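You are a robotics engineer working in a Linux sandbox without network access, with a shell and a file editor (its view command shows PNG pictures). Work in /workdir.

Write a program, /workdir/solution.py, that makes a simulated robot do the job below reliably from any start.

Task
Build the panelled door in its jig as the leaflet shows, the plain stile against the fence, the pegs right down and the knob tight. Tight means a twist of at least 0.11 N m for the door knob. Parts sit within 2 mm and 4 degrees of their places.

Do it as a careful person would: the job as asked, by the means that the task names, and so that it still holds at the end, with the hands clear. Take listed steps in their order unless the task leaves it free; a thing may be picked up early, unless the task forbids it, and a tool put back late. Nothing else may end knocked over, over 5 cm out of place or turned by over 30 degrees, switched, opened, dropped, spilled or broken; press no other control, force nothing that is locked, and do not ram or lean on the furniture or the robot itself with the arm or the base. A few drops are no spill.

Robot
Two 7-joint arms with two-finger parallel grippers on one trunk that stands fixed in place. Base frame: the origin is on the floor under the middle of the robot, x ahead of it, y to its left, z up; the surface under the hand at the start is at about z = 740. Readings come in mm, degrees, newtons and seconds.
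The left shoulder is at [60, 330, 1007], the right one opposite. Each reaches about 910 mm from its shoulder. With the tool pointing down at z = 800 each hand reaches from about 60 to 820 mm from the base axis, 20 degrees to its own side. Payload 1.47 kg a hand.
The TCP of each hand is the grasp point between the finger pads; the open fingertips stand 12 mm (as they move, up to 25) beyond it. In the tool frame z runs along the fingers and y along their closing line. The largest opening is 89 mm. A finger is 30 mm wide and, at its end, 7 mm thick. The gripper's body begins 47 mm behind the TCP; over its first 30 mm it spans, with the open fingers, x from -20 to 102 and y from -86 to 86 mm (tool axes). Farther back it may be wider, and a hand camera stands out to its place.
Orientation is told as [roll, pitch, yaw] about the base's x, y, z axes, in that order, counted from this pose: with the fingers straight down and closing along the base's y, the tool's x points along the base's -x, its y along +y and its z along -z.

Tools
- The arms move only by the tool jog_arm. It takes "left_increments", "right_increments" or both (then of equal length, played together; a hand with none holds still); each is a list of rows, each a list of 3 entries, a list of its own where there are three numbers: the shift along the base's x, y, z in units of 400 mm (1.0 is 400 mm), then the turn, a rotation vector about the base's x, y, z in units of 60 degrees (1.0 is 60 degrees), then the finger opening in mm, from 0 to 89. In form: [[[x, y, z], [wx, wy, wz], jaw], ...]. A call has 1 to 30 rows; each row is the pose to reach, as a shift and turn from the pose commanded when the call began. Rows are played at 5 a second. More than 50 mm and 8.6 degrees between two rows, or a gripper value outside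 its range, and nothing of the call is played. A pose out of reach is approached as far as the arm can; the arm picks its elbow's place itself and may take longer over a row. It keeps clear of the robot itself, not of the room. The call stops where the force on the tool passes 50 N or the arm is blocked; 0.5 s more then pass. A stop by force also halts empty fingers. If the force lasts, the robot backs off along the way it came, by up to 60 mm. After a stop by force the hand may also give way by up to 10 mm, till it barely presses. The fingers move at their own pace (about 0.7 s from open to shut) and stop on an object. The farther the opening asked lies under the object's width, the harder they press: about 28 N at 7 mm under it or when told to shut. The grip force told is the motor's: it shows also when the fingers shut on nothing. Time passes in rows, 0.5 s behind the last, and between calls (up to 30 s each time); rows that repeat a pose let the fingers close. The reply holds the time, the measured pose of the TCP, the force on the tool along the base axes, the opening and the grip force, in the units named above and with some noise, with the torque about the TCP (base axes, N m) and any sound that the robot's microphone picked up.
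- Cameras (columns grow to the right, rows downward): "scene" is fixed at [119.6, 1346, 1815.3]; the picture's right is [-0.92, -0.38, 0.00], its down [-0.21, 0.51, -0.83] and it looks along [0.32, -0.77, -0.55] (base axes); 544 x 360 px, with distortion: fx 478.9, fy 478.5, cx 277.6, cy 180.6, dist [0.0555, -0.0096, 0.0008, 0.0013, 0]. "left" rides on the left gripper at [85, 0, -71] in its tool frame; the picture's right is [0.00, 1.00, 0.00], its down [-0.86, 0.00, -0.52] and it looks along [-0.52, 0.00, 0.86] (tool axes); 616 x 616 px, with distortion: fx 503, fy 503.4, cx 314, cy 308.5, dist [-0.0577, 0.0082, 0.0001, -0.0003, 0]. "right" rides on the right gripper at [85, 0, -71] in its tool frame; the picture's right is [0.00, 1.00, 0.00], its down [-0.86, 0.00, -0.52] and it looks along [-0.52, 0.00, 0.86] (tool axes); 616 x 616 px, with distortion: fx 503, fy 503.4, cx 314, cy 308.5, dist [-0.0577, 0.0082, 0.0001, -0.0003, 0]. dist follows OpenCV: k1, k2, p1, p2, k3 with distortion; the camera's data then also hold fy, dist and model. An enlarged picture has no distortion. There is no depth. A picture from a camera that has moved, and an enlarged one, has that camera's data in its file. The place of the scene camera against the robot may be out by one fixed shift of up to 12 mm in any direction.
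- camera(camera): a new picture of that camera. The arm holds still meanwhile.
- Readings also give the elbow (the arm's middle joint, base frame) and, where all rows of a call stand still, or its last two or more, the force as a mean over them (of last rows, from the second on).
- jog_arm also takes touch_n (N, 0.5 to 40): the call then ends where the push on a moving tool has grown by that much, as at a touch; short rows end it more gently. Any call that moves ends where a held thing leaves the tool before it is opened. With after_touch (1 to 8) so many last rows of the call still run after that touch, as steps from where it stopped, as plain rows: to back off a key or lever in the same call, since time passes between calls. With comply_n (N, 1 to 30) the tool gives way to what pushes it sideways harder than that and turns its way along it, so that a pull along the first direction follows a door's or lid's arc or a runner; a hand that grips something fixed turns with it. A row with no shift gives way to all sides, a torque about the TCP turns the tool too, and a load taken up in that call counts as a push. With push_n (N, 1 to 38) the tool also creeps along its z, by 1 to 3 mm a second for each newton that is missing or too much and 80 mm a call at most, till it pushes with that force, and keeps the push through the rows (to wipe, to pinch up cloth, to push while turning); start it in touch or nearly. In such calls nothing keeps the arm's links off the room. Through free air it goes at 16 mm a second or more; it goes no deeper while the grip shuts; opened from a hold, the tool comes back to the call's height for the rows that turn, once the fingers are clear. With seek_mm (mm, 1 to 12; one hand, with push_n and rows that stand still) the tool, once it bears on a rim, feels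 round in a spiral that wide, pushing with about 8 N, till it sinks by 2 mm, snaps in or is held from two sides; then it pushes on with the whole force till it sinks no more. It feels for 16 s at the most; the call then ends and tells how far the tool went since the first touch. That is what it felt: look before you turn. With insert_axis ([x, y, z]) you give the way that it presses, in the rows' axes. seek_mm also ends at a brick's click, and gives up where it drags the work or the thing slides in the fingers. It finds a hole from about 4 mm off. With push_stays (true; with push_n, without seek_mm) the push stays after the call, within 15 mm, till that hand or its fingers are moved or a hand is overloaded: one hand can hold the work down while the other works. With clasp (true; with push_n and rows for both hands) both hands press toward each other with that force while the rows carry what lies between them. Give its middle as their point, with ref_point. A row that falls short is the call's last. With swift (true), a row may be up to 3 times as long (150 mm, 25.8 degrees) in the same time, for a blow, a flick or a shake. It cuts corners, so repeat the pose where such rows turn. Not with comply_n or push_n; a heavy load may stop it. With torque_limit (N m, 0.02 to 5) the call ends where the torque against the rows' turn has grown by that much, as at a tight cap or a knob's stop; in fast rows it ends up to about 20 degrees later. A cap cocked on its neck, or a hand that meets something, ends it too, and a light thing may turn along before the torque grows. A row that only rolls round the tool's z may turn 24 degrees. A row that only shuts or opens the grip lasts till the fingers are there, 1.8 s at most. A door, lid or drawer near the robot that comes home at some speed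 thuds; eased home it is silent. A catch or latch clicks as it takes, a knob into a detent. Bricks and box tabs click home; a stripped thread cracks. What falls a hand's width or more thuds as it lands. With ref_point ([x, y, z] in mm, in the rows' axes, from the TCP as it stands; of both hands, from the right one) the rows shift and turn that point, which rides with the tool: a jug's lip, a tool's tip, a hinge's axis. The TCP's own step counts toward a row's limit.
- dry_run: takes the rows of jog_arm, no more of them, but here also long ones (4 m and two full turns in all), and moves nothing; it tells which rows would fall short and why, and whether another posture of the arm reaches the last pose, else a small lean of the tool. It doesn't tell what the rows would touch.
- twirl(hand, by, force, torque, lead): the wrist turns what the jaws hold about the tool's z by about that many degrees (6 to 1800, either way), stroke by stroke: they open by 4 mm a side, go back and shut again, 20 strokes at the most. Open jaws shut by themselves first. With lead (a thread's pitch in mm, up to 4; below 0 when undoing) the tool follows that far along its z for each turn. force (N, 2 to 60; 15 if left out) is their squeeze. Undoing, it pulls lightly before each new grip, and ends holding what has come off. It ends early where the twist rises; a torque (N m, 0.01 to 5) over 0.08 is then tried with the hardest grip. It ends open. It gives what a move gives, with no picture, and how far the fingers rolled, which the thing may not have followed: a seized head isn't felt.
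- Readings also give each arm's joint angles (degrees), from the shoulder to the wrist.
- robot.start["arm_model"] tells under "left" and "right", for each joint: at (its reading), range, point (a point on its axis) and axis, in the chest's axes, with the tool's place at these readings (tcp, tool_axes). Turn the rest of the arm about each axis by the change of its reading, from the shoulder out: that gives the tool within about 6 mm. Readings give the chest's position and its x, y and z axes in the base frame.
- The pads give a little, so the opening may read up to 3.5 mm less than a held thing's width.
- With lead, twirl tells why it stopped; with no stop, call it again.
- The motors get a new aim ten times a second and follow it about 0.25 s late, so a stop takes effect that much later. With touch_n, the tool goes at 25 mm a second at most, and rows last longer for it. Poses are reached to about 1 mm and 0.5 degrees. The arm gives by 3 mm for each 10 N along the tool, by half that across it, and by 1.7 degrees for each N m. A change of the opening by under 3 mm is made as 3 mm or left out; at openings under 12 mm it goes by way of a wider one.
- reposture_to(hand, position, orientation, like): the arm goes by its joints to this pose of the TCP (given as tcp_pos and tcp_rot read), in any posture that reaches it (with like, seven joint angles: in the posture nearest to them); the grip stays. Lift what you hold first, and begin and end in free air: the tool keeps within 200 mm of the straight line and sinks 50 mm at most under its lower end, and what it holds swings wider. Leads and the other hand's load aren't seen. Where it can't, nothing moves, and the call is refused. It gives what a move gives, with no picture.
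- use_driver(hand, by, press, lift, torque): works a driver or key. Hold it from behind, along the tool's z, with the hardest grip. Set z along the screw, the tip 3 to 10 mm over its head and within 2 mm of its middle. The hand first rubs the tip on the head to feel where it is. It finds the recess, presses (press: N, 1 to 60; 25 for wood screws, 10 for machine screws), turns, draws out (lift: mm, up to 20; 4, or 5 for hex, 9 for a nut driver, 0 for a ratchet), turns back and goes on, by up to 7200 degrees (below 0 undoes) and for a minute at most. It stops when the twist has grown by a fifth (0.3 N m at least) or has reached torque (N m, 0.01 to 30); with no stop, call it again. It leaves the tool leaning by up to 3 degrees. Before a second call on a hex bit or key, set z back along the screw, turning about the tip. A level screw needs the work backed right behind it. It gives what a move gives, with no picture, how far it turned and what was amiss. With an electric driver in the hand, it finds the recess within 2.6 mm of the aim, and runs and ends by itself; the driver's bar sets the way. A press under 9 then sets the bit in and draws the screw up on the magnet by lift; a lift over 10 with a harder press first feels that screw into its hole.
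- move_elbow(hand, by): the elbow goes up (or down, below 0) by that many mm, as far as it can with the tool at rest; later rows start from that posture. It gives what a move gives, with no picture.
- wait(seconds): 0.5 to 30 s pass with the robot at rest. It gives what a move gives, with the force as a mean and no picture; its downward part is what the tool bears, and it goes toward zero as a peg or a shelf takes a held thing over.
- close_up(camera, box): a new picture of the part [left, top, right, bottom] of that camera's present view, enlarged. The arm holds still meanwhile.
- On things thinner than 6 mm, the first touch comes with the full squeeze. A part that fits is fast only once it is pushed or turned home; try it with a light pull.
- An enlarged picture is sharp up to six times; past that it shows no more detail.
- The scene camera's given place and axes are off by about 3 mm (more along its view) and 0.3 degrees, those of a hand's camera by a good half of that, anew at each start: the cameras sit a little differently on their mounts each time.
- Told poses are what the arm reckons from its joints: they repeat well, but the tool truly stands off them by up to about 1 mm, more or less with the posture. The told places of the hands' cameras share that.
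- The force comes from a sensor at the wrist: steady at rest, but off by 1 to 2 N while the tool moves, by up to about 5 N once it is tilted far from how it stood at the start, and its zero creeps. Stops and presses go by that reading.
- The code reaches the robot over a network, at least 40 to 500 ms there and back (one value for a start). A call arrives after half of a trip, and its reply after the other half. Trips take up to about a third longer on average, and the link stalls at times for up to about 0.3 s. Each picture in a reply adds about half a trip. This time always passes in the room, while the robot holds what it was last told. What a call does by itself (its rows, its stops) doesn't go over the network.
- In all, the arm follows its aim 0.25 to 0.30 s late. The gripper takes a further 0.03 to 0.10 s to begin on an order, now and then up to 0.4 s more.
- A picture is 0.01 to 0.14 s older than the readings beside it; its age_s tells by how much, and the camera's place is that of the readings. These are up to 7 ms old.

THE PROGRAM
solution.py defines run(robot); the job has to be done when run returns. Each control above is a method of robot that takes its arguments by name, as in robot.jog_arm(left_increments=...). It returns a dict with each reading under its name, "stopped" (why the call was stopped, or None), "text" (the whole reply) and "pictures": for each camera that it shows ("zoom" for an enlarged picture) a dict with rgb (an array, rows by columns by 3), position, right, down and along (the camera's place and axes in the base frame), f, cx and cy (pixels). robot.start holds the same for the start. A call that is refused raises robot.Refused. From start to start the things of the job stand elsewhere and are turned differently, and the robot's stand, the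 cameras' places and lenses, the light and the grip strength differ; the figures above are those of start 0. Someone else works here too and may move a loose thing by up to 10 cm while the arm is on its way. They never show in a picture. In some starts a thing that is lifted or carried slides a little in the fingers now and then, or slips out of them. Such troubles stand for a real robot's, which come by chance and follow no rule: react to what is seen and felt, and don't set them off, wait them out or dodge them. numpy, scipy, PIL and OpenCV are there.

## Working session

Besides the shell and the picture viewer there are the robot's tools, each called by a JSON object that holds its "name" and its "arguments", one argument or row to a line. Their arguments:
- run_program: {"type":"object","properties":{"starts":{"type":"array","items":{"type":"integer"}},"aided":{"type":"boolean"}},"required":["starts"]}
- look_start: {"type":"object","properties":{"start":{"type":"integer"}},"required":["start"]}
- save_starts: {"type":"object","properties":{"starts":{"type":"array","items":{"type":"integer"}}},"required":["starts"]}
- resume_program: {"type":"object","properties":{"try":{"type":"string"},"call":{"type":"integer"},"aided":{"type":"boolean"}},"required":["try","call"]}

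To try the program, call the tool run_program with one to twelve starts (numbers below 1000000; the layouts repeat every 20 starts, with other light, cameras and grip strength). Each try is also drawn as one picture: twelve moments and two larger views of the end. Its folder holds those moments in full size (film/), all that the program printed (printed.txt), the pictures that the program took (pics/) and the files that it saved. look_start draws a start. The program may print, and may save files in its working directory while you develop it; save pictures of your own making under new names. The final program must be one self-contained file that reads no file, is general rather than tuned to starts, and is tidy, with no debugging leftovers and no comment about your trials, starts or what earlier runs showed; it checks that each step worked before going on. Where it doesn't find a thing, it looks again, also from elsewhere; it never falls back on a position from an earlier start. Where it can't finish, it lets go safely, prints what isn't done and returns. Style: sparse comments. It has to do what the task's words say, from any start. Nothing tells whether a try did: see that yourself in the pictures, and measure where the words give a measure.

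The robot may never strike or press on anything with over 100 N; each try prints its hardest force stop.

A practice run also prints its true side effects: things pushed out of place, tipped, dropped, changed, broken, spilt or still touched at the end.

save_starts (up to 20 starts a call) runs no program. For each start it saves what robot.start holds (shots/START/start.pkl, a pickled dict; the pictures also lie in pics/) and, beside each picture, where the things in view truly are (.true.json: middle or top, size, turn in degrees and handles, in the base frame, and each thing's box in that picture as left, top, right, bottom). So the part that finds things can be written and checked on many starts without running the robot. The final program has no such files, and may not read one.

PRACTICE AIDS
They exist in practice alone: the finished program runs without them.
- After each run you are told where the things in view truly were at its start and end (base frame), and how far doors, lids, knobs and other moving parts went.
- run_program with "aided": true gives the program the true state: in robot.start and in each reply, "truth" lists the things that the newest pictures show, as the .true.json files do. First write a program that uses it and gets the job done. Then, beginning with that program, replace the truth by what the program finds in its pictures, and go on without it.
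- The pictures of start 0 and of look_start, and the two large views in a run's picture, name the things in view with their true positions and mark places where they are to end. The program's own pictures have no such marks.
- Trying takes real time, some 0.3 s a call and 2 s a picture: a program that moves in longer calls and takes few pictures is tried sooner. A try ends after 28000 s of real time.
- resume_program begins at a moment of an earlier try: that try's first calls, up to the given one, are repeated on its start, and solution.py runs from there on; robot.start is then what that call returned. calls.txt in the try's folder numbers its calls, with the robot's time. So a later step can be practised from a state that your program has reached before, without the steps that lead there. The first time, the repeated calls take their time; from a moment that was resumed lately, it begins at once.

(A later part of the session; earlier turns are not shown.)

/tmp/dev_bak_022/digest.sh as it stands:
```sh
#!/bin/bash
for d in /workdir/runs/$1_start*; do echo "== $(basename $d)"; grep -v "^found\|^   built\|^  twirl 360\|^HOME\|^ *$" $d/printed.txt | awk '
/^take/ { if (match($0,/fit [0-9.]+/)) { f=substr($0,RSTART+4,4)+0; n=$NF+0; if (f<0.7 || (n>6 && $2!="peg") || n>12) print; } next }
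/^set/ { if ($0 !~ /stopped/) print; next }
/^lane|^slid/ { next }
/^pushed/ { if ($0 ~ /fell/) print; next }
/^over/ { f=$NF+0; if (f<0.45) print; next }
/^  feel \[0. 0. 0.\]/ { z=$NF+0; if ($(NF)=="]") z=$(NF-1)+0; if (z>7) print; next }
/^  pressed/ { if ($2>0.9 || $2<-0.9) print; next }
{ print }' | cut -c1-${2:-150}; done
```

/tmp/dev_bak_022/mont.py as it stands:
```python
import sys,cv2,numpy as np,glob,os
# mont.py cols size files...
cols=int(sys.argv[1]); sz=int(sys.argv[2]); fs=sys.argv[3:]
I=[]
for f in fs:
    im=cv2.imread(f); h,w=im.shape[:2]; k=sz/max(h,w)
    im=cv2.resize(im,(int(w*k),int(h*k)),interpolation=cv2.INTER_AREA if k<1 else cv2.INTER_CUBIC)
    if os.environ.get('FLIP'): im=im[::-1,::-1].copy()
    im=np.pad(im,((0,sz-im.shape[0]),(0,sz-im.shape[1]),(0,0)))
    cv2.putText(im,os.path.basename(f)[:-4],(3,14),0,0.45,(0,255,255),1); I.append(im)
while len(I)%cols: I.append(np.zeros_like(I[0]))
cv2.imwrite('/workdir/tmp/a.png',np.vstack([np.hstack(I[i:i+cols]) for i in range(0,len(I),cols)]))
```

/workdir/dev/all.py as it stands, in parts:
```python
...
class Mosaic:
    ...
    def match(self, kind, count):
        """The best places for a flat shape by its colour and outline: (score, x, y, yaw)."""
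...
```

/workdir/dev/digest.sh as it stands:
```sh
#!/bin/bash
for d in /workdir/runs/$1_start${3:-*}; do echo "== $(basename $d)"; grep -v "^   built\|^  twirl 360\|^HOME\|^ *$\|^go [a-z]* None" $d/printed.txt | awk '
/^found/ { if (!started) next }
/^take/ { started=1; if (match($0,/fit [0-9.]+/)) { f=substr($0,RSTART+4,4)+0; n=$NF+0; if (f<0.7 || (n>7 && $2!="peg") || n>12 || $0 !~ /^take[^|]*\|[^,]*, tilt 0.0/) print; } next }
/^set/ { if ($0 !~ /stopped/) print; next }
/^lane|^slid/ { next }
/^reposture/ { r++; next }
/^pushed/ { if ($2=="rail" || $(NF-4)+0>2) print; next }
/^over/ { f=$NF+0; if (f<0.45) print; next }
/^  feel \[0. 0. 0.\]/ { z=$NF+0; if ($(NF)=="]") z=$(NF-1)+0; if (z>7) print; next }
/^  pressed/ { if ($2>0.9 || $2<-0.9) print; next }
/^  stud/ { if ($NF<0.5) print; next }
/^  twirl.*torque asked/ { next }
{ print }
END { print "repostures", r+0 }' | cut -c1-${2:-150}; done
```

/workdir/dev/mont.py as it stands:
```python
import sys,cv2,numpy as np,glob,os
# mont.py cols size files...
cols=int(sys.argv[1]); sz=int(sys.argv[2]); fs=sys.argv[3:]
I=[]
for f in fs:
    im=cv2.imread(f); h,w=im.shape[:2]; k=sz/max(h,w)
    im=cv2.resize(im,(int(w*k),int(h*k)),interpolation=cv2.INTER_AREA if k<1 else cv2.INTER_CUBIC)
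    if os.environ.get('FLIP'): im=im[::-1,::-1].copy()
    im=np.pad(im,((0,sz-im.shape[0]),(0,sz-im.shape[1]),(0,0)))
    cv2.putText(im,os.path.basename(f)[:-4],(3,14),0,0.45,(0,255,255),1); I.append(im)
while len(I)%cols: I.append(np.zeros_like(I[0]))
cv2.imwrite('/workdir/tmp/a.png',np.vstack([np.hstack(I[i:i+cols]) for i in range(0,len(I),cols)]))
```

{"name": "run_program", "arguments": {
  "starts": [107,109,110,111,112,113,114,115,116,117,118,119]
}}

```text
start 107: the program ran to its end; ended at 846 s after 314 calls; force stops 0; side effects: none; picture: runs/035_start107/film.png
truly, at the start (base frame, mm): plain stile middle [496.0, 276.0, 749.0], turned 0.0 degrees; knob stile middle [619.0, -176.0, 755.0], turned -1.0 degrees; muntin middle [515.0, -370.0, 749.0], turned 4.0 degrees; door rail middle [512.0, 338.0, 749.0], turned 91.0 degrees; door panel middle [584.0, 447.0, 748.0], turned 25.0 degrees; door rail middle [625.0, -455.0, 749.0], turned 80.0 degrees; door panel middle [610.0, -252.0, 748.0], turned -4.0 degrees; walnut peg middle [463.0, 410.0, 760.0], turned -88.0 degrees; walnut peg middle [380.0, 420.0, 764.0], turned -90.0 degrees; walnut peg middle [380.0, 380.0, 764.0], turned -90.0 degrees; walnut peg middle [380.0, 340.0, 764.0], turned -90.0 degrees; door knob middle [390.0, -195.0, 754.0], turned 139.0 degrees; leaflet middle [825.0, 100.0, 873.0], turned -94.0 degrees
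truly, at the end (base frame, mm): plain stile middle [585.0, 49.0, 761.0], turned -90.0 degrees; knob stile middle [425.0, 49.0, 767.0], turned 90.0 degrees; muntin middle [505.0, 49.0, 761.0], turned 90.0 degrees; door rail middle [505.0, -61.0, 761.0], turned -90.0 degrees; door panel middle [466.0, 49.0, 760.0], turned -90.0 degrees; door rail middle [505.0, 159.0, 761.0], turned 90.0 degrees; door panel middle [543.0, 49.0, 760.0], turned 90.0 degrees; walnut peg middle [580.0, 158.0, 772.0], turned -124.0 degrees; walnut peg middle [580.0, -60.0, 772.0], turned -147.0 degrees; walnut peg middle [430.0, -59.0, 772.0], turned -146.0 degrees; walnut peg middle [430.0, 158.0, 772.0], turned -124.0 degrees; door knob middle [423.0, 49.0, 784.0], turned 169.0 degrees; leaflet middle [825.0, 100.0, 873.0], turned -94.0 degrees
 [-21.1, 22.6, 60.9, 135.5, -32.9, 38.3, 64.6]
pushed knob stile left 0.4 [-2.8 -1.3  1.6]
go left None (538.2, 74.7, 999.1 | yaw 30.0, tilt 26.2) [-25.7, 60.0, 87.1, 72.8, -34.4, 101.2, -98.5]
   built plain stile [ 0.3  1.9 -0. ] 0.60
   built rail [-0.  -0.6 -0. ] 0.99
   built rail [ 0.5 -0.7 -0.1] 0.97
   built knob stile [ 0.1 -0.3  0. ] 1.00
square [ 0.1 -0.3  0.  -0.6]
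The door is built.

start 109: the program ran to its end; ended at 143 s after 73 calls; force stops 0; side effects: none; picture: runs/035_start109/film.png
truly, at the start (base frame, mm): plain stile middle [547.0, 265.0, 749.0], turned 1.0 degrees; knob stile middle [527.0, -168.0, 755.0], turned -2.0 degrees; muntin middle [542.0, -384.0, 749.0], turned 6.0 degrees; door rail middle [635.0, 335.0, 749.0], turned 90.0 degrees; door panel middle [774.0, 467.0, 748.0], turned 126.0 degrees; door rail middle [622.0, -233.0, 749.0], turned -88.0 degrees; door panel middle [652.0, -310.0, 748.0], turned 0.0 degrees; walnut peg middle [548.0, 531.0, 760.0], turned -114.0 degrees; walnut peg middle [480.0, 420.0, 764.0], turned -90.0 degrees; walnut peg middle [480.0, 380.0, 764.0], turned -90.0 degrees; walnut peg middle [480.0, 340.0, 764.0], turned -90.0 degrees; door knob middle [508.0, -302.0, 754.0], turned 8.0 degrees
truly, at the end (base frame, mm): plain stile middle [685.0, 50.0, 761.0], turned -90.0 degrees; knob stile middle [527.0, -168.0, 755.0], turned -2.0 degrees; muntin middle [542.0, -384.0, 749.0], turned 6.0 degrees; door rail middle [635.0, 335.0, 749.0], turned 90.0 degrees; door panel middle [774.0, 467.0, 748.0], turned 126.0 degrees; door rail middle [622.0, -233.0, 749.0], turned -88.0 degrees; door panel middle [652.0, -310.0, 748.0], turned 0.0 degrees; walnut peg middle [548.0, 531.0, 760.0], turned -114.0 degrees; walnut peg middle [480.0, 420.0, 764.0], turned -90.0 degrees; walnut peg middle [480.0, 380.0, 764.0], turned -90.0 degrees; walnut peg middle [480.0, 340.0, 764.0], turned -90.0 degrees; door knob middle [508.0, -302.0, 754.0], turned 8.0 degrees; leaflet middle [898.0, -10.0, 873.0], turned -98.0 degrees
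 756.4 | yaw -89.7, tilt 2.0) 0.55
go left None (585.1, 50.7, 1004.4 | yaw 180.0, tilt 16.2) [-21.6, 23.2, 61.9, 98.2, -34.5, 60.7, 50.5]
gone plain stile (687.1, 49.9, 756.4 | yaw -89.7, tilt 2.0) 0.35
Trying again: no plain stile is to be seen.
Not finished: no plain stile is to be seen. Not done: plain stile, rail, rail, panel, muntin, panel, knob stile, peg, peg, peg, peg, knob, squaring up.

start 110: the program ran to its end; ended at 896 s after 343 calls; force stops 0; side effects: none; picture: runs/035_start110/film.png
truly, at the start (base frame, mm): plain stile middle [660.0, 153.0, 749.0], turned 3.0 degrees; knob stile middle [614.0, -248.0, 755.0], turned 1.0 degrees; muntin middle [595.0, -545.0, 749.0], turned 142.0 degrees; door rail middle [669.0, 230.0, 749.0], turned 93.0 degrees; door panel middle [659.0, 378.0, 748.0], turned -70.0 degrees; door rail middle [679.0, -324.0, 749.0], turned -82.0 degrees; door panel middle [695.0, -408.0, 748.0], turned -3.0 degrees; walnut peg middle [542.0, 391.0, 760.0], turned -160.0 degrees; walnut peg middle [530.0, 320.0, 764.0], turned -90.0 degrees; walnut peg middle [530.0, 280.0, 764.0], turned -90.0 degrees; walnut peg middle [516.0, 207.0, 760.0], turned 46.0 degrees; door knob middle [516.0, -324.0, 754.0], turned -70.0 degrees
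truly, at the end (base frame, mm): plain stile middle [735.0, -50.0, 761.0], turned -90.0 degrees; knob stile middle [575.0, -49.0, 767.0], turned 90.0 degrees; muntin middle [655.0, -49.0, 761.0], turned -90.0 degrees; door rail middle [655.0, 61.0, 761.0], turned 90.0 degrees; door panel middle [694.0, -49.0, 760.0], turned -90.0 degrees; door rail middle [655.0, -159.0, 761.0], turned -90.0 degrees; door panel middle [616.0, -48.0, 760.0], turned 90.0 degrees; walnut peg middle [730.0, 59.0, 772.0], turned 169.0 degrees; walnut peg middle [580.0, 60.0, 772.0], turned -123.0 degrees; walnut peg middle [580.0, -158.0, 772.0], turned -124.0 degrees; walnut peg middle [730.0, -159.0, 772.0], turned 11.0 degrees; door knob middle [573.0, -49.0, 784.0], turned -39.0 degrees; leaflet middle [931.0, 38.0, 873.0], turned -93.0 degrees
t 0.0) [-12.5, 41.2, 49.3, 106.7, -40.1, 51.1, 56.3]
pushed knob stile right -0.8 [-15.8  -2.    5.1]
go right None (633.1, -50.2, 1004.4 | yaw 180.0, tilt 16.2) [-11.8, 30.8, 53.3, 85.8, -37.0, 64.7, 47.7]
   built plain stile [0.1 1.  0. ] 0.62
   built rail [-1.   1.  -0.2] 0.99
   built rail [0.9 0.8 0. ] 1.00
   built knob stile [0.4 0.8 0. ] 1.00
square [0.4 0.8 0.  0.9]
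The door is built.

start 111: the program ran to its end; ended at 772 s after 319 calls; force stops 0; side effects: none; picture: runs/035_start111/film.png
truly, at the start (base frame, mm): plain stile middle [597.0, 270.0, 749.0], turned 2.0 degrees; knob stile middle [604.0, -156.0, 755.0], turned 1.0 degrees; muntin middle [604.0, -420.0, 749.0], turned 87.0 degrees; door rail middle [657.0, 344.0, 749.0], turned 91.0 degrees; door panel middle [692.0, 457.0, 748.0], turned 151.0 degrees; door rail middle [572.0, -249.0, 749.0], turned -95.0 degrees; door panel middle [790.0, -305.0, 748.0], turned -178.0 degrees; walnut peg middle [565.0, 510.0, 760.0], turned 6.0 degrees; walnut peg middle [480.0, 420.0, 764.0], turned -90.0 degrees; walnut peg middle [480.0, 380.0, 764.0], turned -90.0 degrees; walnut peg middle [480.0, 340.0, 764.0], turned -90.0 degrees; door knob middle [439.0, -287.0, 754.0], turned 74.0 degrees
truly, at the end (base frame, mm): plain stile middle [685.0, 50.0, 761.0], turned -90.0 degrees; knob stile middle [525.0, 50.0, 767.0], turned 90.0 degrees; muntin middle [605.0, 51.0, 761.0], turned 90.0 degrees; door rail middle [605.0, 161.0, 761.0], turned 90.0 degrees; door panel middle [644.0, 50.0, 760.0], turned 90.0 degrees; door rail middle [605.0, -59.0, 761.0], turned -90.0 degrees; door panel middle [567.0, 51.0, 760.0], turned -90.0 degrees; walnut peg middle [530.0, -59.0, 772.0], turned -56.0 degrees; walnut peg middle [680.0, 159.0, 772.0], turned -124.0 degrees; walnut peg middle [530.0, 159.0, 772.0], turned -124.0 degrees; walnut peg middle [680.0, -59.0, 772.0], turned -124.0 degrees; door knob middle [523.0, 50.0, 784.0], turned 104.0 degrees; leaflet middle [928.0, 74.0, 873.0], turned -78.0 degrees
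 0.0) [37.7, 31.9, 4.6, 103.9, -3.8, 44.5, 44.3]
pushed knob stile right -1.7 [-12.1  -1.5   2.5]
go right None (581.6, 49.4, 1004.4 | yaw 180.0, tilt 16.2) [38.4, 23.9, 1.0, 83.3, -12.0, 60.6, 44.4]
   built plain stile [1.6 0.6 0.4] 0.41
   built rail [ 1.7 -0.3 -0.1] 1.00
   built rail [0.1 0.3 0.1] 0.99
   built knob stile [ 1.  -0.4 -0. ] 0.99
square [ 1.  -0.4 -0.  -0. ]
The door is built.

start 112: the program ran to its end; ended at 1262 s after 474 calls; force stops 0; side effects: none; picture: runs/035_start112/film.png
truly, at the start (base frame, mm): plain stile middle [541.0, 310.0, 749.0], turned -3.0 degrees; knob stile middle [559.0, -130.0, 755.0], turned -162.0 degrees; muntin middle [639.0, -381.0, 749.0], turned 41.0 degrees; door rail middle [632.0, 380.0, 749.0], turned -87.0 degrees; door panel middle [644.0, 549.0, 748.0], turned 43.0 degrees; door rail middle [382.0, 69.0, 749.0], turned 177.0 degrees; door panel middle [597.0, -255.0, 748.0], turned -3.0 degrees; walnut peg middle [602.0, 426.0, 760.0], turned 158.0 degrees; walnut peg middle [430.0, 470.0, 764.0], turned -90.0 degrees; walnut peg middle [430.0, 430.0, 764.0], turned -90.0 degrees; walnut peg middle [430.0, 390.0, 764.0], turned -90.0 degrees; door knob middle [422.0, -255.0, 754.0], turned -119.0 degrees
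truly, at the end (base frame, mm): plain stile middle [635.0, 100.0, 761.0], turned -90.0 degrees; knob stile middle [475.0, 99.0, 767.0], turned 90.0 degrees; muntin middle [556.0, 100.0, 761.0], turned 90.0 degrees; door rail middle [555.0, 210.0, 761.0], turned 90.0 degrees; door panel middle [516.0, 100.0, 760.0], turned -90.0 degrees; door panel middle [595.0, 100.0, 760.0], turned 90.0 degrees; walnut peg middle [480.0, 208.0, 772.0], turned -54.0 degrees; door knob middle [532.0, 321.0, 754.0], turned -4.0 degrees; leaflet middle [870.0, 149.0, 873.0], turned -82.0 degrees
8, 36.7, 126.7, -14.2, 41.6, 41.3]
take knob (531.0, 320.6, 767.0 | yaw 30.0, tilt 180.0) left fit 1.00 [ 0.1  0.1 -0. ] (-0.0, 0.0, -0.8 | yaw -180.0, tilt 180.0) 42 3.0
go left None (531.6, 321.0, 776.9 | yaw -150.0, tilt 0.0) [-32.0, 22.3, 32.9, 127.4, -21.4, 35.4, 46.5]
set knob stopped in r [ 0.4  0.4 -0.1] [-0.1 -0.9 -0.1]
Not finished: the knob does not go in. Not done: knob, squaring up.

start 113: the program ran to its end; ended at 783 s after 299 calls; force stops 0; side effects: none; picture: runs/035_start113/film.png
truly, at the start (base frame, mm): plain stile middle [525.0, 260.0, 749.0], turned 9.0 degrees; knob stile middle [655.0, -154.0, 755.0], turned -1.0 degrees; muntin middle [629.0, -458.0, 749.0], turned 122.0 degrees; door rail middle [575.0, 349.0, 749.0], turned 91.0 degrees; door panel middle [659.0, 444.0, 748.0], turned 3.0 degrees; door rail middle [604.0, -221.0, 749.0], turned -91.0 degrees; door panel middle [548.0, -311.0, 748.0], turned -5.0 degrees; walnut peg middle [430.0, 460.0, 764.0], turned -90.0 degrees; walnut peg middle [430.0, 420.0, 764.0], turned -90.0 degrees; walnut peg middle [430.0, 380.0, 764.0], turned -90.0 degrees; walnut peg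 middle [430.0, 340.0, 764.0], turned -90.0 degrees; door knob middle [405.0, -191.0, 754.0], turned 83.0 degrees
truly, at the end (base frame, mm): plain stile middle [635.0, 49.0, 761.0], turned -90.0 degrees; knob stile middle [475.0, 50.0, 767.0], turned 90.0 degrees; muntin middle [555.0, 49.0, 761.0], turned -90.0 degrees; door rail middle [555.0, 159.0, 761.0], turned 90.0 degrees; door panel middle [594.0, 49.0, 760.0], turned -90.0 degrees; door rail middle [555.0, -61.0, 761.0], turned -90.0 degrees; door panel middle [516.0, 49.0, 760.0], turned 90.0 degrees; walnut peg middle [480.0, -59.0, 772.0], turned -146.0 degrees; walnut peg middle [630.0, 158.0, 772.0], turned -123.0 degrees; walnut peg middle [480.0, 159.0, 772.0], turned -124.0 degrees; walnut peg middle [630.0, -60.0, 772.0], turned -123.0 degrees; door knob middle [473.0, 50.0, 784.0], turned 113.0 degrees; leaflet middle [845.0, 153.0, 873.0], turned -80.0 degrees
12.4, 17.6, 24.0, 129.0, -12.2, 35.5, 45.2]
pushed knob stile left -0.1 [-17.    2.3   5.6]
go left None (534.3, 51.6, 1004.4 | yaw 180.0, tilt 16.2) [10.9, 4.7, 23.2, 109.8, -13.2, 53.0, 40.5]
   built plain stile [ 0.2 -0.2  0. ] 0.81
   built rail [ 1.4 -0.5 -0.1] 1.00
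   built rail [ 0.9 -0.8 -0.2] 1.00
   built knob stile [ 0.5 -0.2  0. ] 1.00
square [ 0.5 -0.2  0.  -0.7]
The door is built.

start 114: the program ran to its end; ended at 903 s after 335 calls; force stops 0; side effects: none; picture: runs/035_start114/film.png
truly, at the start (base frame, mm): plain stile middle [551.0, 320.0, 749.0], turned 0.0 degrees; knob stile middle [535.0, -118.0, 755.0], turned 4.0 degrees; muntin middle [556.0, -405.0, 749.0], turned -39.0 degrees; door rail middle [562.0, 396.0, 749.0], turned 98.0 degrees; door panel middle [587.0, 540.0, 748.0], turned 143.0 degrees; door rail middle [535.0, -185.0, 749.0], turned -90.0 degrees; door panel middle [540.0, -266.0, 748.0], turned 0.0 degrees; walnut peg middle [343.0, 592.0, 760.0], turned -166.0 degrees; walnut peg middle [380.0, 470.0, 764.0], turned -90.0 degrees; walnut peg middle [380.0, 430.0, 764.0], turned -90.0 degrees; walnut peg middle [380.0, 390.0, 764.0], turned -90.0 degrees; door knob middle [340.0, -276.0, 754.0], turned 7.0 degrees; leaflet middle [824.0, 159.0, 873.0], turned -81.0 degrees
truly, at the end (base frame, mm): plain stile middle [585.0, 100.0, 761.0], turned -90.0 degrees; knob stile middle [426.0, 100.0, 767.0], turned 90.0 degrees; muntin middle [505.0, 99.0, 761.0], turned 90.0 degrees; door rail middle [505.0, 209.0, 761.0], turned 90.0 degrees; door panel middle [544.0, 100.0, 760.0], turned 90.0 degrees; door rail middle [505.0, -11.0, 761.0], turned -90.0 degrees; door panel middle [466.0, 99.0, 760.0], turned 90.0 degrees; walnut peg middle [430.0, -10.0, 772.0], turned 101.0 degrees; walnut peg middle [581.0, -9.0, 772.0], turned -146.0 degrees; walnut peg middle [580.0, 208.0, 772.0], turned -123.0 degrees; walnut peg middle [430.0, 208.0,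 772.0], turned -124.0 degrees; door knob middle [424.0, 100.0, 784.0], turned 74.0 degrees; leaflet middle [824.0, 159.0, 873.0], turned -81.0 degrees
, -21.5, 14.4, 125.5, 5.5, 75.5, -59.0] [-128.6, 45.2, 126.4, 123.3, -35.0, 87.9, -20.8]
go left None (538.4, 126.1, 999.1 | yaw 30.0, tilt 26.2) [-34.0, 58.1, 87.7, 77.6, -32.6, 101.2, -102.3]
   built plain stile [ 0.2  2.1 -0. ] 0.73
   built rail [-1.4 -0.4  0.1] 1.00
   built rail [ 0.7 -0.7 -0. ] 0.95
   built knob stile [-0.  -0.5  0.2] 1.00
square [-0.  -0.5  0.2 -0.6]
The door is built.

start 115: the program ran to its end; ended at 826 s after 313 calls; force stops 0; side effects: none; picture: runs/035_start115/film.png
truly, at the start (base frame, mm): plain stile middle [649.0, 302.0, 749.0], turned 5.0 degrees; knob stile middle [606.0, -112.0, 755.0], turned -2.0 degrees; muntin middle [783.0, -384.0, 749.0], turned -156.0 degrees; door rail middle [769.0, 377.0, 749.0], turned 94.0 degrees; door panel middle [762.0, 482.0, 748.0], turned -4.0 degrees; door rail middle [685.0, -185.0, 749.0], turned -90.0 degrees; door panel middle [710.0, -252.0, 748.0], turned -1.0 degrees; walnut peg middle [530.0, 510.0, 764.0], turned -90.0 degrees; walnut peg middle [530.0, 470.0, 764.0], turned -90.0 degrees; walnut peg middle [530.0, 430.0, 764.0], turned -90.0 degrees; walnut peg middle [530.0, 390.0, 764.0], turned -90.0 degrees; door knob middle [551.0, -206.0, 754.0], turned 151.0 degrees
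truly, at the end (base frame, mm): plain stile middle [735.0, 99.0, 761.0], turned -90.0 degrees; knob stile middle [575.0, 100.0, 767.0], turned 90.0 degrees; muntin middle [656.0, 99.0, 761.0], turned -90.0 degrees; door rail middle [655.0, 210.0, 761.0], turned 90.0 degrees; door panel middle [616.0, 99.0, 760.0], turned -90.0 degrees; door rail middle [655.0, -11.0, 761.0], turned -90.0 degrees; door panel middle [694.0, 99.0, 760.0], turned 90.0 degrees; walnut peg middle [730.0, 208.0, 772.0], turned -123.0 degrees; walnut peg middle [580.0, -9.0, 772.0], turned -147.0 degrees; walnut peg middle [580.0, 209.0, 772.0], turned -124.0 degrees; walnut peg middle [730.0, -10.0, 772.0], turned -124.0 degrees; door knob middle [573.0, 100.0, 784.0], turned -176.0 degrees
) [38.5, 45.0, 4.8, 81.5, -3.9, 53.7, 44.1]
pushed knob stile right -0.4 [-15.6  -4.9   4.3]
go right None (590.8, 100.5, 1069.1 | yaw 180.0, tilt 26.2) [45.9, 27.2, -2.0, 71.5, -19.3, 63.4, 50.1]
   built plain stile [ 0.2 -0.4 -0. ] 0.90
   built rail [ 0.3 -0.4 -0.3] 0.99
   built rail [ 0.  -0.6 -0.2] 0.99
   built knob stile [0.2 0.2 0.1] 1.00
square [ 0.2  0.2  0.1 -0.5]
The door is built.

start 116: the program ran to its end; ended at 810 s after 330 calls; force stops 0; side effects: none; picture: runs/035_start116/film.png
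truly, at the start (base frame, mm): plain stile middle [478.0, 206.0, 749.0], turned 2.0 degrees; knob stile middle [544.0, -197.0, 755.0], turned 0.0 degrees; muntin middle [579.0, -489.0, 749.0], turned 138.0 degrees; door rail middle [522.0, 288.0, 749.0], turned 98.0 degrees; door panel middle [530.0, 396.0, 748.0], turned -13.0 degrees; door rail middle [544.0, -263.0, 749.0], turned -86.0 degrees; door panel middle [531.0, -362.0, 748.0], turned 4.0 degrees; walnut peg middle [380.0, 410.0, 764.0], turned -90.0 degrees; walnut peg middle [380.0, 370.0, 764.0], turned -90.0 degrees; walnut peg middle [380.0, 330.0, 764.0], turned -90.0 degrees; walnut peg middle [380.0, 290.0, 764.0], turned -90.0 degrees; door knob middle [334.0, -219.0, 754.0], turned -114.0 degrees; leaflet middle [774.0, 135.0, 873.0], turned -84.0 degrees
truly, at the end (base frame, mm): plain stile middle [585.0, -1.0, 761.0], turned -90.0 degrees; knob stile middle [425.0, 0.0, 767.0], turned 90.0 degrees; muntin middle [506.0, 0.0, 761.0], turned -90.0 degrees; door rail middle [505.0, 110.0, 761.0], turned 90.0 degrees; door panel middle [544.0, -1.0, 760.0], turned -90.0 degrees; door rail middle [505.0, -111.0, 761.0], turned -90.0 degrees; door panel middle [466.0, 0.0, 760.0], turned 90.0 degrees; walnut peg middle [430.0, -110.0, 772.0], turned -147.0 degrees; walnut peg middle [580.0, 108.0, 772.0], turned -124.0 degrees; walnut peg middle [430.0, 109.0, 772.0], turned -123.0 degrees; walnut peg middle [580.0, -110.0, 772.0], turned -124.0 degrees; door knob middle [423.0, 0.0, 784.0], turned -83.0 degrees; leaflet middle [774.0, 135.0, 873.0], turned -84.0 degrees
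0) [20.3, 17.4, 25.0, 129.5, -12.5, 35.5, 54.7]
pushed knob stile left 0.6 [-16.    1.3   4.7]
go left None (484.4, -0.6, 1004.4 | yaw 180.0, tilt 16.2) [18.2, 3.1, 24.1, 111.3, -15.0, 54.6, 49.6]
   built plain stile [0.1 1.2 0. ] 0.78
   built rail [ 0.9 -0.1 -0.1] 1.00
   built rail [ 0.8 -0.9 -0. ] 1.00
   built knob stile [ 0.1 -0.3 -0. ] 1.00
square [ 0.1 -0.3 -0.  -0.5]
The door is built.

start 117: the program ran to its end; ended at 875 s after 355 calls; force stops 0; side effects: none; picture: runs/035_start117/film.png
truly, at the start (base frame, mm): plain stile middle [643.0, 214.0, 749.0], turned -180.0 degrees; knob stile middle [690.0, -213.0, 755.0], turned 2.0 degrees; muntin middle [692.0, -497.0, 749.0], turned -154.0 degrees; door rail middle [476.0, 447.0, 749.0], turned -169.0 degrees; door panel middle [793.0, 340.0, 748.0], turned 169.0 degrees; door rail middle [592.0, -283.0, 749.0], turned -82.0 degrees; door panel middle [703.0, -369.0, 748.0], turned 4.0 degrees; walnut peg middle [702.0, 486.0, 760.0], turned 153.0 degrees; walnut peg middle [530.0, 370.0, 764.0], turned -90.0 degrees; walnut peg middle [530.0, 330.0, 764.0], turned -90.0 degrees; walnut peg middle [530.0, 290.0, 764.0], turned -90.0 degrees; door knob middle [544.0, -358.0, 754.0], turned -8.0 degrees
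truly, at the end (base frame, mm): plain stile middle [735.0, -1.0, 761.0], turned -90.0 degrees; knob stile middle [575.0, 0.0, 767.0], turned 90.0 degrees; muntin middle [655.0, -1.0, 761.0], turned -90.0 degrees; door rail middle [655.0, 109.0, 761.0], turned 90.0 degrees; door panel middle [617.0, -1.0, 760.0], turned 90.0 degrees; door rail middle [655.0, -111.0, 761.0], turned -90.0 degrees; door panel middle [694.0, -1.0, 760.0], turned 90.0 degrees; walnut peg middle [730.0, 108.0, 772.0], turned 101.0 degrees; walnut peg middle [580.0, 109.0, 772.0], turned -124.0 degrees; walnut peg middle [580.0, -109.0, 772.0], turned -123.0 degrees; walnut peg middle [730.0, -110.0, 772.0], turned -57.0 degrees; door knob middle [573.0, 0.0, 784.0], turned 23.0 degrees; leaflet middle [957.0, 10.0, 873.0], turned -87.0 degrees
.0) [30.2, 33.1, 5.3, 102.0, -4.1, 44.9, 37.4]
pushed knob stile right -0.2 [-2.4  0.6  0.9]
go right None (633.4, 0.1, 1004.4 | yaw 180.0, tilt 16.2) [31.1, 26.3, 1.9, 80.1, -11.0, 60.0, 37.0]
   built plain stile [ 0.1 -0.9  0.1] 0.83
   built rail [ 1.1 -0.4  0. ] 1.00
   built rail [ 0.  -0.5 -0. ] 1.00
   built knob stile [ 0.8 -0.2 -0.1] 1.00
square [ 0.8 -0.2 -0.1 -0.4]
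The door is built.

start 118: the program ran to its end; ended at 844 s after 303 calls; force stops 0; side effects: none; picture: runs/035_start118/film.png
truly, at the start (base frame, mm): plain stile middle [638.0, 206.0, 749.0], turned -8.0 degrees; knob stile middle [593.0, -197.0, 755.0], turned 4.0 degrees; muntin middle [686.0, -489.0, 749.0], turned -142.0 degrees; door rail middle [650.0, 319.0, 749.0], turned 93.0 degrees; door panel middle [642.0, 404.0, 748.0], turned -6.0 degrees; door rail middle [611.0, -269.0, 749.0], turned -86.0 degrees; door panel middle [657.0, -354.0, 748.0], turned 0.0 degrees; walnut peg middle [453.0, 455.0, 760.0], turned 136.0 degrees; walnut peg middle [480.0, 370.0, 764.0], turned -90.0 degrees; walnut peg middle [480.0, 330.0, 764.0], turned -90.0 degrees; walnut peg middle [480.0, 290.0, 764.0], turned -90.0 degrees; door knob middle [461.0, -331.0, 754.0], turned 151.0 degrees
truly, at the end (base frame, mm): plain stile middle [685.0, 0.0, 761.0], turned -90.0 degrees; knob stile middle [525.0, 0.0, 767.0], turned 90.0 degrees; muntin middle [606.0, 0.0, 761.0], turned -90.0 degrees; door rail middle [605.0, 110.0, 761.0], turned 90.0 degrees; door panel middle [644.0, 1.0, 760.0], turned -90.0 degrees; door rail middle [605.0, -110.0, 761.0], turned -90.0 degrees; door panel middle [567.0, 0.0, 760.0], turned 90.0 degrees; walnut peg middle [530.0, -109.0, 772.0], turned 79.0 degrees; walnut peg middle [680.0, 109.0, 772.0], turned -124.0 degrees; walnut peg middle [530.0, 109.0, 772.0], turned -124.0 degrees; walnut peg middle [680.0, -109.0, 772.0], turned -123.0 degrees; door knob middle [523.0, 0.0, 784.0], turned -179.0 degrees; leaflet middle [895.0, 48.0, 873.0], turned -92.0 degrees
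.0, tilt 0.0) [36.8, 27.1, 1.2, 111.8, -0.9, 41.2, 38.7]
pushed knob stile right 1.0 [-1.3  0.9  0.4]
go right None (585.1, 1.0, 1004.4 | yaw 180.0, tilt 16.2) [36.8, 18.2, -2.0, 91.5, -10.2, 57.3, 39.4]
   built plain stile [-0.1  1.7 -0. ] 0.55
   built rail [0.4 0.5 0.1] 1.00
   built rail [-0.1  0.3 -0.1] 1.00
   built knob stile [0.4 0.2 0.1] 1.00
square [0.4 0.2 0.1 0.4]
The door is built.

start 119: the program ran to its end; ended at 787 s after 294 calls; force stops 0; side effects: none; picture: runs/035_start119/film.png
truly, at the start (base frame, mm): plain stile middle [603.0, 255.0, 749.0], turned -8.0 degrees; knob stile middle [595.0, -156.0, 755.0], turned -2.0 degrees; muntin middle [560.0, -467.0, 749.0], turned 5.0 degrees; door rail middle [620.0, 335.0, 749.0], turned 90.0 degrees; door panel middle [671.0, 456.0, 748.0], turned 160.0 degrees; door rail middle [589.0, -231.0, 749.0], turned 83.0 degrees; door panel middle [573.0, -328.0, 748.0], turned -4.0 degrees; walnut peg middle [449.0, 520.0, 760.0], turned -62.0 degrees; walnut peg middle [485.0, 456.0, 745.0], turned 38.0 degrees; walnut peg middle [430.0, 380.0, 764.0], turned -90.0 degrees; walnut peg middle [367.0, 264.0, 760.0], turned 23.0 degrees; door knob middle [412.0, -160.0, 754.0], turned -160.0 degrees; leaflet middle [867.0, -43.0, 873.0], turned -87.0 degrees
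truly, at the end (base frame, mm): plain stile middle [635.0, 49.0, 761.0], turned -90.0 degrees; knob stile middle [475.0, 49.0, 767.0], turned 90.0 degrees; muntin middle [555.0, 49.0, 761.0], turned 90.0 degrees; door rail middle [555.0, 159.0, 761.0], turned 90.0 degrees; door panel middle [594.0, 50.0, 760.0], turned 90.0 degrees; door rail middle [555.0, -61.0, 761.0], turned -90.0 degrees; door panel middle [516.0, 49.0, 760.0], turned 90.0 degrees; walnut peg middle [480.0, -60.0, 772.0], turned -123.0 degrees; walnut peg middle [480.0, 158.0, 772.0], turned 34.0 degrees; walnut peg middle [630.0, 158.0, 772.0], turned -123.0 degrees; walnut peg middle [630.0, -60.0, 772.0], turned -11.0 degrees; door knob middle [473.0, 49.0, 784.0], turned -128.0 degrees; leaflet middle [867.0, -43.0, 873.0], turned -87.0 degrees
[14.9, 17.5, 21.7, 128.8, -10.6, 35.2, 44.7]
pushed knob stile left 0.3 [-17.1   0.7   5.3]
go left None (534.6, 49.5, 1004.4 | yaw 180.0, tilt 16.2) [13.8, 4.9, 20.6, 109.4, -13.4, 53.4, 40.7]
   built plain stile [ 0.  -0.8 -0. ] 0.80
   built rail [ 0.8 -0.6 -0. ] 1.00
   built rail [ 0.6 -1.  -0.1] 1.00
   built knob stile [ 0.3 -0.6 -0.1] 1.00
square [ 0.3 -0.6 -0.1 -0.8]
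The door is built.
```

```bash
cd /workdir && grep -v "^reposture\|^ *$" runs/035_start109/printed.txt | sed -n '/^take/,$p' | grep -v "^go [a-z]* None" | cut -c1-130 | head -40; ls runs/035_start109/pics | grep png | tr '\n' ' '
```

```text
take plain stile (549.0, 264.9, 740.0 | yaw 1.1, tilt 0.0) left fit 0.99 [-2.  1.  0.] (0.0, 0.0, 26.9 | yaw 180.0, tilt 0.0) 48 0
set plain stile stopped in r [ 0.6  0.2 -0. ] [-0.1  0.3 -0.1]
lane plain stile [-43.7  -2.    0.1] 0.0
take plain stile (643.0, 47.8, 752.0 | yaw -90.0, tilt 0.0) left fit 1.00 [-0.5  1.9  0. ] (0.0, 0.0, 26.9 | yaw 180.0, tilt 0.0) 
slid plain stile -56.3 [-0.4 -0.1 -0.3]
pushed plain stile left -0.1 [-0.4  0.1 -0.1]
gone plain stile (686.7, 49.9, 752.0 | yaw -90.1, tilt 0.0) 0.50
found plain stile (686.4, 71.3, 752.0 | yaw -90.1, tilt 0.0) 0.52
take plain stile (686.4, 71.3, 752.0 | yaw -90.1, tilt 0.0) left fit 0.72 [-0.2 -7.1 -0. ] (-16.0, 0.0, 34.9 | yaw 180.0, tilt 0.0
Trying again: the plain stile has moved.
gone plain stile (685.9, 64.0, 752.0 | yaw -90.0, tilt 0.0) 0.36
Trying again: no plain stile is to be seen.
found plain stile (686.1, 28.4, 752.0 | yaw 89.9, tilt 0.0) 0.50
gone plain stile (686.1, 28.5, 752.0 | yaw 89.9, tilt 0.0) 0.47
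Trying again: no plain stile is to be seen.
found plain stile (686.4, 41.1, 752.0 | yaw -90.1, tilt 0.0) 0.54
gone plain stile (686.4, 41.8, 752.0 | yaw -90.2, tilt 0.0) 0.29
Trying again: no plain stile is to be seen.
found plain stile (687.2, 50.4, 756.4 | yaw -89.7, tilt 2.0) 0.55
gone plain stile (687.1, 49.9, 756.4 | yaw -89.7, tilt 2.0) 0.35
Trying again: no plain stile is to be seen.
Not finished: no plain stile is to be seen. Not done: plain stile, rail, rail, panel, muntin, panel, knob stile, peg, peg, peg, pe
000_left.png 000_right.png 000_scene.png 011_left.png 013_left.png 016_right.png 020_right.png 023_left.png 035_left.png 037_left.png 054_left.png 057_left.png 059_left.png 062_left.png 065_left.png 069_left.png 071_left.png 074_left.png 077_left.png 080_left.png 082_left.png 086_left.png 088_left.png 091_left.png 
```

```bash
cd /workdir && grep -v "^reposture\|^ *$\|^go [a-z]* None\|^   built" runs/035_start112/printed.txt | sed -n '/^take knob (/,$p' | cut -c1-130 | head -24; ls runs/035_start112/pics | grep png | tail -32 | tr '\n' ' '
```

```text
take knob (421.3, -256.3, 740.0 | yaw 0.0, tilt 0.0) right fit 1.00 [ 0.1  1.3 -0. ] (0.0, 0.0, 37.8 | yaw 105.0, tilt 0.0) 42 2.6
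over knob stile [-0.9 -3.   0. ] 1.00 held [-0.2 -0.   0.2] 0.2 0.67
  stud [-0.   1.1 -0. ] 1.00
  feel [0. 0. 0.] [-0.  -0.1 -3.3]
Trying again: the knob is no longer between the fingers.
found knob (509.6, 121.2, 795.0 | yaw 0.0, tilt 180.0) 0.86
pass on knob (509.7, 121.0, 795.0 | yaw 0.1, tilt 180.0)
take knob (509.7, 121.0, 795.0 | yaw 0.1, tilt 180.0) left fit 0.86 [-1.5  0.  -0. ] (-0.0, 0.0, -0.8 | yaw -180.0, tilt 180.0) 42
set knob stopped in r [ 0.7 -0.5 -0.4] [-0.2 -0.7  0.5]
pass on knob (511.2, 320.8, 767.0 | yaw 30.0, tilt 180.0)
take knob (511.2, 320.8, 767.0 | yaw 30.0, tilt 180.0) left fit 1.00 [ 1.2  0.1 -0. ] (-0.0, 0.0, -0.8 | yaw -180.0, tilt 180.0) 4
set knob stopped in r [-0.4 -0.3 -0.2] [-0.2 -0.4  0.2]
pass on knob (510.7, 320.3, 767.0 | yaw 30.0, tilt 180.0)
take knob (510.7, 320.3, 767.0 | yaw 30.0, tilt 180.0) left fit 1.00 [-0.1  0.5 -0. ] (-0.0, 0.0, -0.8 | yaw -180.0, tilt 180.0) 4
set knob stopped in r [ 0.7  0.  -0.1] [-0.3 -0.6  0.3]
pass on knob (511.9, 320.8, 767.0 | yaw 30.0, tilt 180.0)
take knob (511.9, 320.8, 767.0 | yaw 30.0, tilt 180.0) left fit 1.00 [-0.1  0.2 -0. ] (-0.0, 0.0, -0.8 | yaw -180.0, tilt 180.0) 4
set knob stopped in r [-0.4  0.2  0.1] [ 0.2 -0.7  0.7]
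pass on knob (510.7, 320.8, 767.0 | yaw 30.0, tilt 180.0)
take knob (510.7, 320.8, 767.0 | yaw 30.0, tilt 180.0) left fit 1.00 [ 0.   0.3 -0. ] (-0.0, 0.0, -0.8 | yaw -180.0, tilt 180.0) 4
set knob stopped in r [0.5 0.5 0.1] [ 0.2 -0.8  0.4]
pass on knob (511.5, 321.3, 767.0 | yaw 30.0, tilt 180.0)
take knob (511.5, 321.3, 767.0 | yaw 30.0, tilt 180.0) left fit 1.00 [-0.1 -0.  -0. ] (-0.0, 0.0, -0.8 | yaw -180.0, tilt 180.0) 4
set knob stopped in r [0.3 0.3 0. ] [ 0.  -0.5  0.5]
292_left.png 294_left.png 299_left.png 309_left.png 314_left.png 323_left.png 330_left.png 341_left.png 351_left.png 356_left.png 368_right.png 373_right.png 380_left.png 382_left.png 384_left.png 387_left.png 395_left.png 404_left.png 413_left.png 421_left.png 430_left.png 438_left.png 447_left.png 455_left.png 463_left.png 472_left.png 480_left.png 489_left.png 498_left.png 506_left.png 514_left.png 523_left.png 
```

```bash
cd /workdir && P=runs/035_start109/pics; Q=runs/035_start112/pics; python dev/mont.py 3 440 $P/037_left.png $P/054_left.png $P/057_left.png $Q/368_right.png $Q/373_right.png $Q/380_left.png
```

```text
(no output)
```

View /workdir/tmp/a.png

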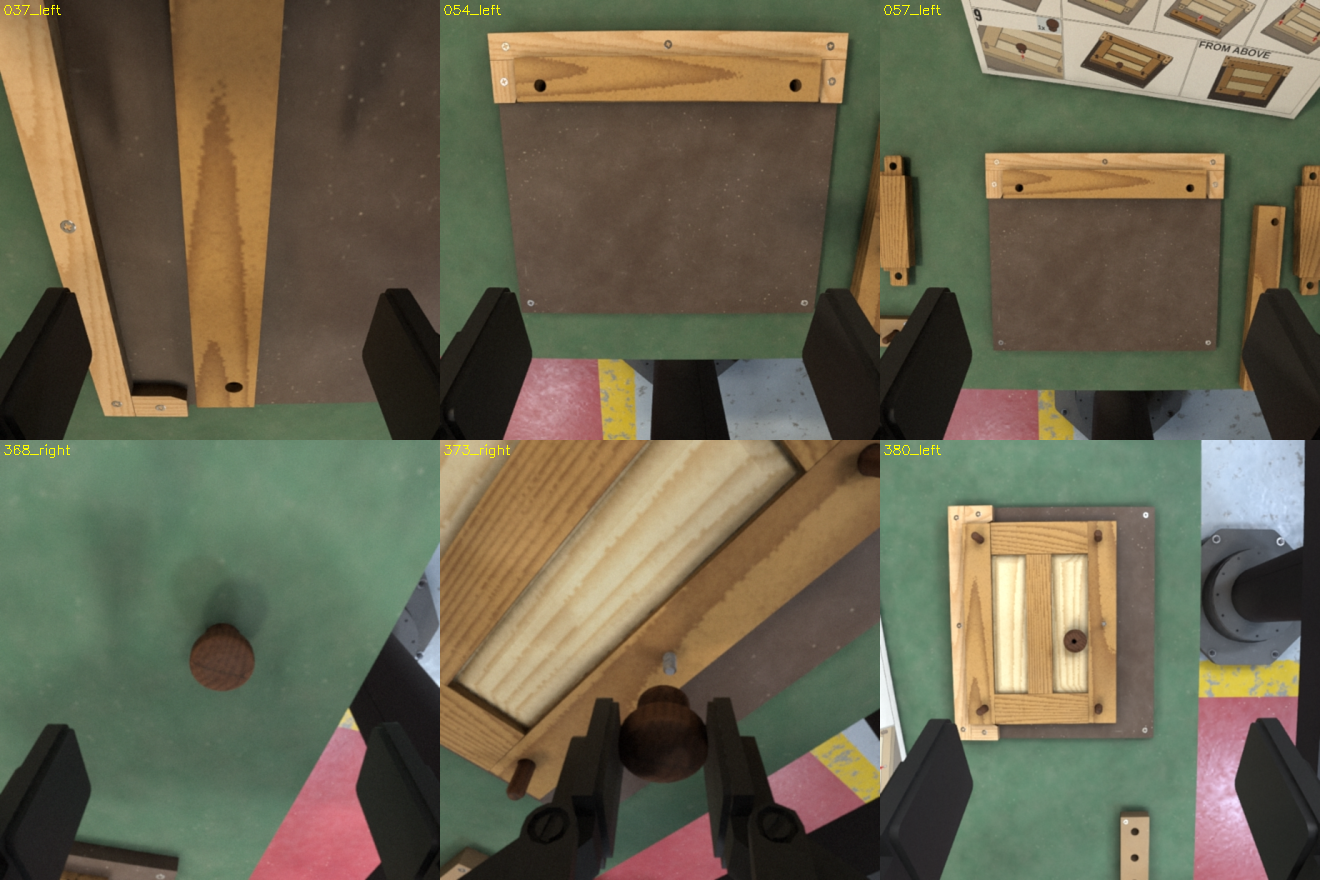

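```bash
cd /workdir && cat > tmp/t3.py <<'EOF'
import re,glob,collections,numpy as np
D=collections.defaultdict(list)
for f in glob.glob('/workdir/runs/03[25]_start*/printed.txt')+glob.glob('/workdir/runs/02[34]_start*/printed.txt'):
    if '109' in f: continue
    for l in open(f):
        m=re.match(r'take ([a-z ]+) \(.*fit ([\d.]+)',l)
        if m: D['take '+m[1]].append(float(m[2]))
        m=re.match(r'(found|gone) ([a-z ]+) \(.*\) ([\d.]+)',l)
        if m: D[m[1]+' '+m[2]].append(float(m[3]))
        m=re.match(r'   built ([a-z ]+) \[.*\] ([\d.]+)',l)
        if m: D['built '+m[1]].append(float(m[2]))
        m=re.match(r'over (\w+) stile \[.*?\] ([\d.]+) held \[.*\] [\d.]+ ([\d.]+)',l)
        if m: D['over '+m[1]].append(float(m[2])); D['held '+m[1]].append(float(m[3]))
        m=re.match(r'  (stud|nudge) \[.*\] ([\d.]+)',l)
        if m: D[m[1]].append(float(m[2]))
for k in sorted(D): print(k,len(D[k]),np.sort(D[k])[:5],np.median(D[k]))
EOF
python tmp/t3.py; ls shots | tr '\n' ' '; ls shots/0 shots/0/pics; for s in 107 110 111 113 114 115 116 117 118 119; do dev/digest.sh 035 120 $s | grep -v "^square\|nudge\|  knob\|^The door\|^repost\|caught\|slanted\|twist\|feel"; done
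```

```text
built knob stile 79 [0.93 0.93 0.94 0.95 0.96] 1.0
built plain stile 476 [0.31 0.36 0.4  0.41 0.42] 0.75
built rail 760 [0.58 0.6  0.61 0.62 0.62] 0.99
found knob 31 [0.76 0.78 0.79 0.81 0.85] 0.93
found knob stile 33 [0.76 0.8  0.82 0.84 0.88] 0.99
found muntin 31 [0.83 0.83 0.88 0.88 0.88] 0.94
found panel 66 [0.65 0.81 0.81 0.88 0.9 ] 0.985
found peg 137 [0.65 0.66 0.73 0.8  0.81] 0.9
found plain stile 31 [0.84 0.86 0.88 0.91 0.91] 0.98
found rack 30 [0.89 0.9  0.9  0.9  0.93] 0.97
found rail 64 [0.69 0.76 0.77 0.77 0.78] 0.855
held knob 29 [0.59 0.61 0.61 0.61 0.63] 0.83
held peg 116 [0.56 0.56 0.62 0.62 0.64] 1.0
nudge 24 [0.55 0.77 0.81 0.81 0.83] 0.855
over knob 29 [0.67 0.8  0.87 0.9  0.93] 1.0
over peg 116 [0.48 0.64 0.66 0.66 0.66] 0.845
stud 29 [0.55 0.55 0.57 0.62 0.67] 0.81
take knob 48 [0.86 0.92 0.99 0.99 0.99] 1.0
take knob stile 49 [0.01 0.98 0.99 0.99 1.  ] 1.0
take muntin 63 [0.92 0.93 0.99 1.   1.  ] 1.0
take panel 126 [0.01 0.87 0.87 0.89 0.89] 1.0
take peg 144 [0.65 0.85 0.85 0.85 0.88] 0.93
take plain stile 45 [0.97 0.99 1.   1.   1.  ] 1.0
take rail 126 [0.01 0.12 0.85 0.88 0.9 ] 0.95
0 1 10 11 12 13 14 15 16 17 18 19 2 3 4 5 6 7 8 9 shots/0:
pics
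start.pkl

shots/0/pics:
000_left.json
000_left.png
000_left.true.json
000_right.json
000_right.png
000_right.true.json
000_scene.json
000_scene.png
000_scene.true.json
== 035_start107
take panel (610.1, -250.5, 740.0 | yaw 176.5, tilt 0.0) right fit 0.01 [-9.2  9.2  0. ] (0.0, 0.0, 23.3 | yaw -0.0, tilt
Trying again: the panel is not where it was.
found panel (529.4, -282.2, 740.0 | yaw 177.8, tilt 0.0) 1.00
== 035_start110
Trying again: the panel is no longer between the fingers.
found panel (623.7, 254.3, 740.0 | yaw 102.8, tilt 0.0) 0.99
Trying again: the knob stile is no longer between the fingers.
found knob stile (612.1, -262.3, 740.0 | yaw 0.9, tilt 0.0) 0.99
== 035_start111
Trying again: the panel is no longer between the fingers.
found panel (880.9, -298.7, 740.0 | yaw 2.0, tilt 0.0) 0.98
== 035_start113
== 035_start114
Trying again: the knob has moved.
Trying again: the knob has moved.
== 035_start115
  pressed -1.0
  pressed -1.0
== 035_start116
  pressed -1.5
  pressed -1.0
== 035_start117
Trying again: the muntin is no longer between the fingers.
found muntin (669.2, -446.6, 740.0 | yaw 24.8, tilt 0.0) 0.97
Trying again: the panel is no longer between the fingers.
found panel (783.2, 341.0, 740.0 | yaw 170.5, tilt 0.0) 1.00
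pass on peg (530.5, 290.2, 744.0 | yaw 0.0, tilt 0.0)
Trying again: the peg is no longer between the fingers.
found peg (584.4, 245.0, 745.0 | yaw 5.0, tilt 90.0) 0.89
pass on peg (583.9, 245.5, 745.0 | yaw 3.9, tilt 90.0)
take peg (583.9, 245.5, 745.0 | yaw 3.9, tilt 90.0) right fit 1.00 [-0.7 -0.3  0. ] (-26.2, -0.0, 9.8 | yaw 0.0, tilt 12
== 035_start118
pushed rail left 0.2 [-0.1  1.1 -0.2]
== 035_start119
pass on peg (498.2, 440.6, 745.0 | yaw 127.8, tilt 90.0)
take peg (498.2, 440.6, 745.0 | yaw 127.8, tilt 90.0) left fit 1.00 [-1.1 -0.1  0. ] (-26.2, 0.0, 9.8 | yaw -0.0, tilt 1
```

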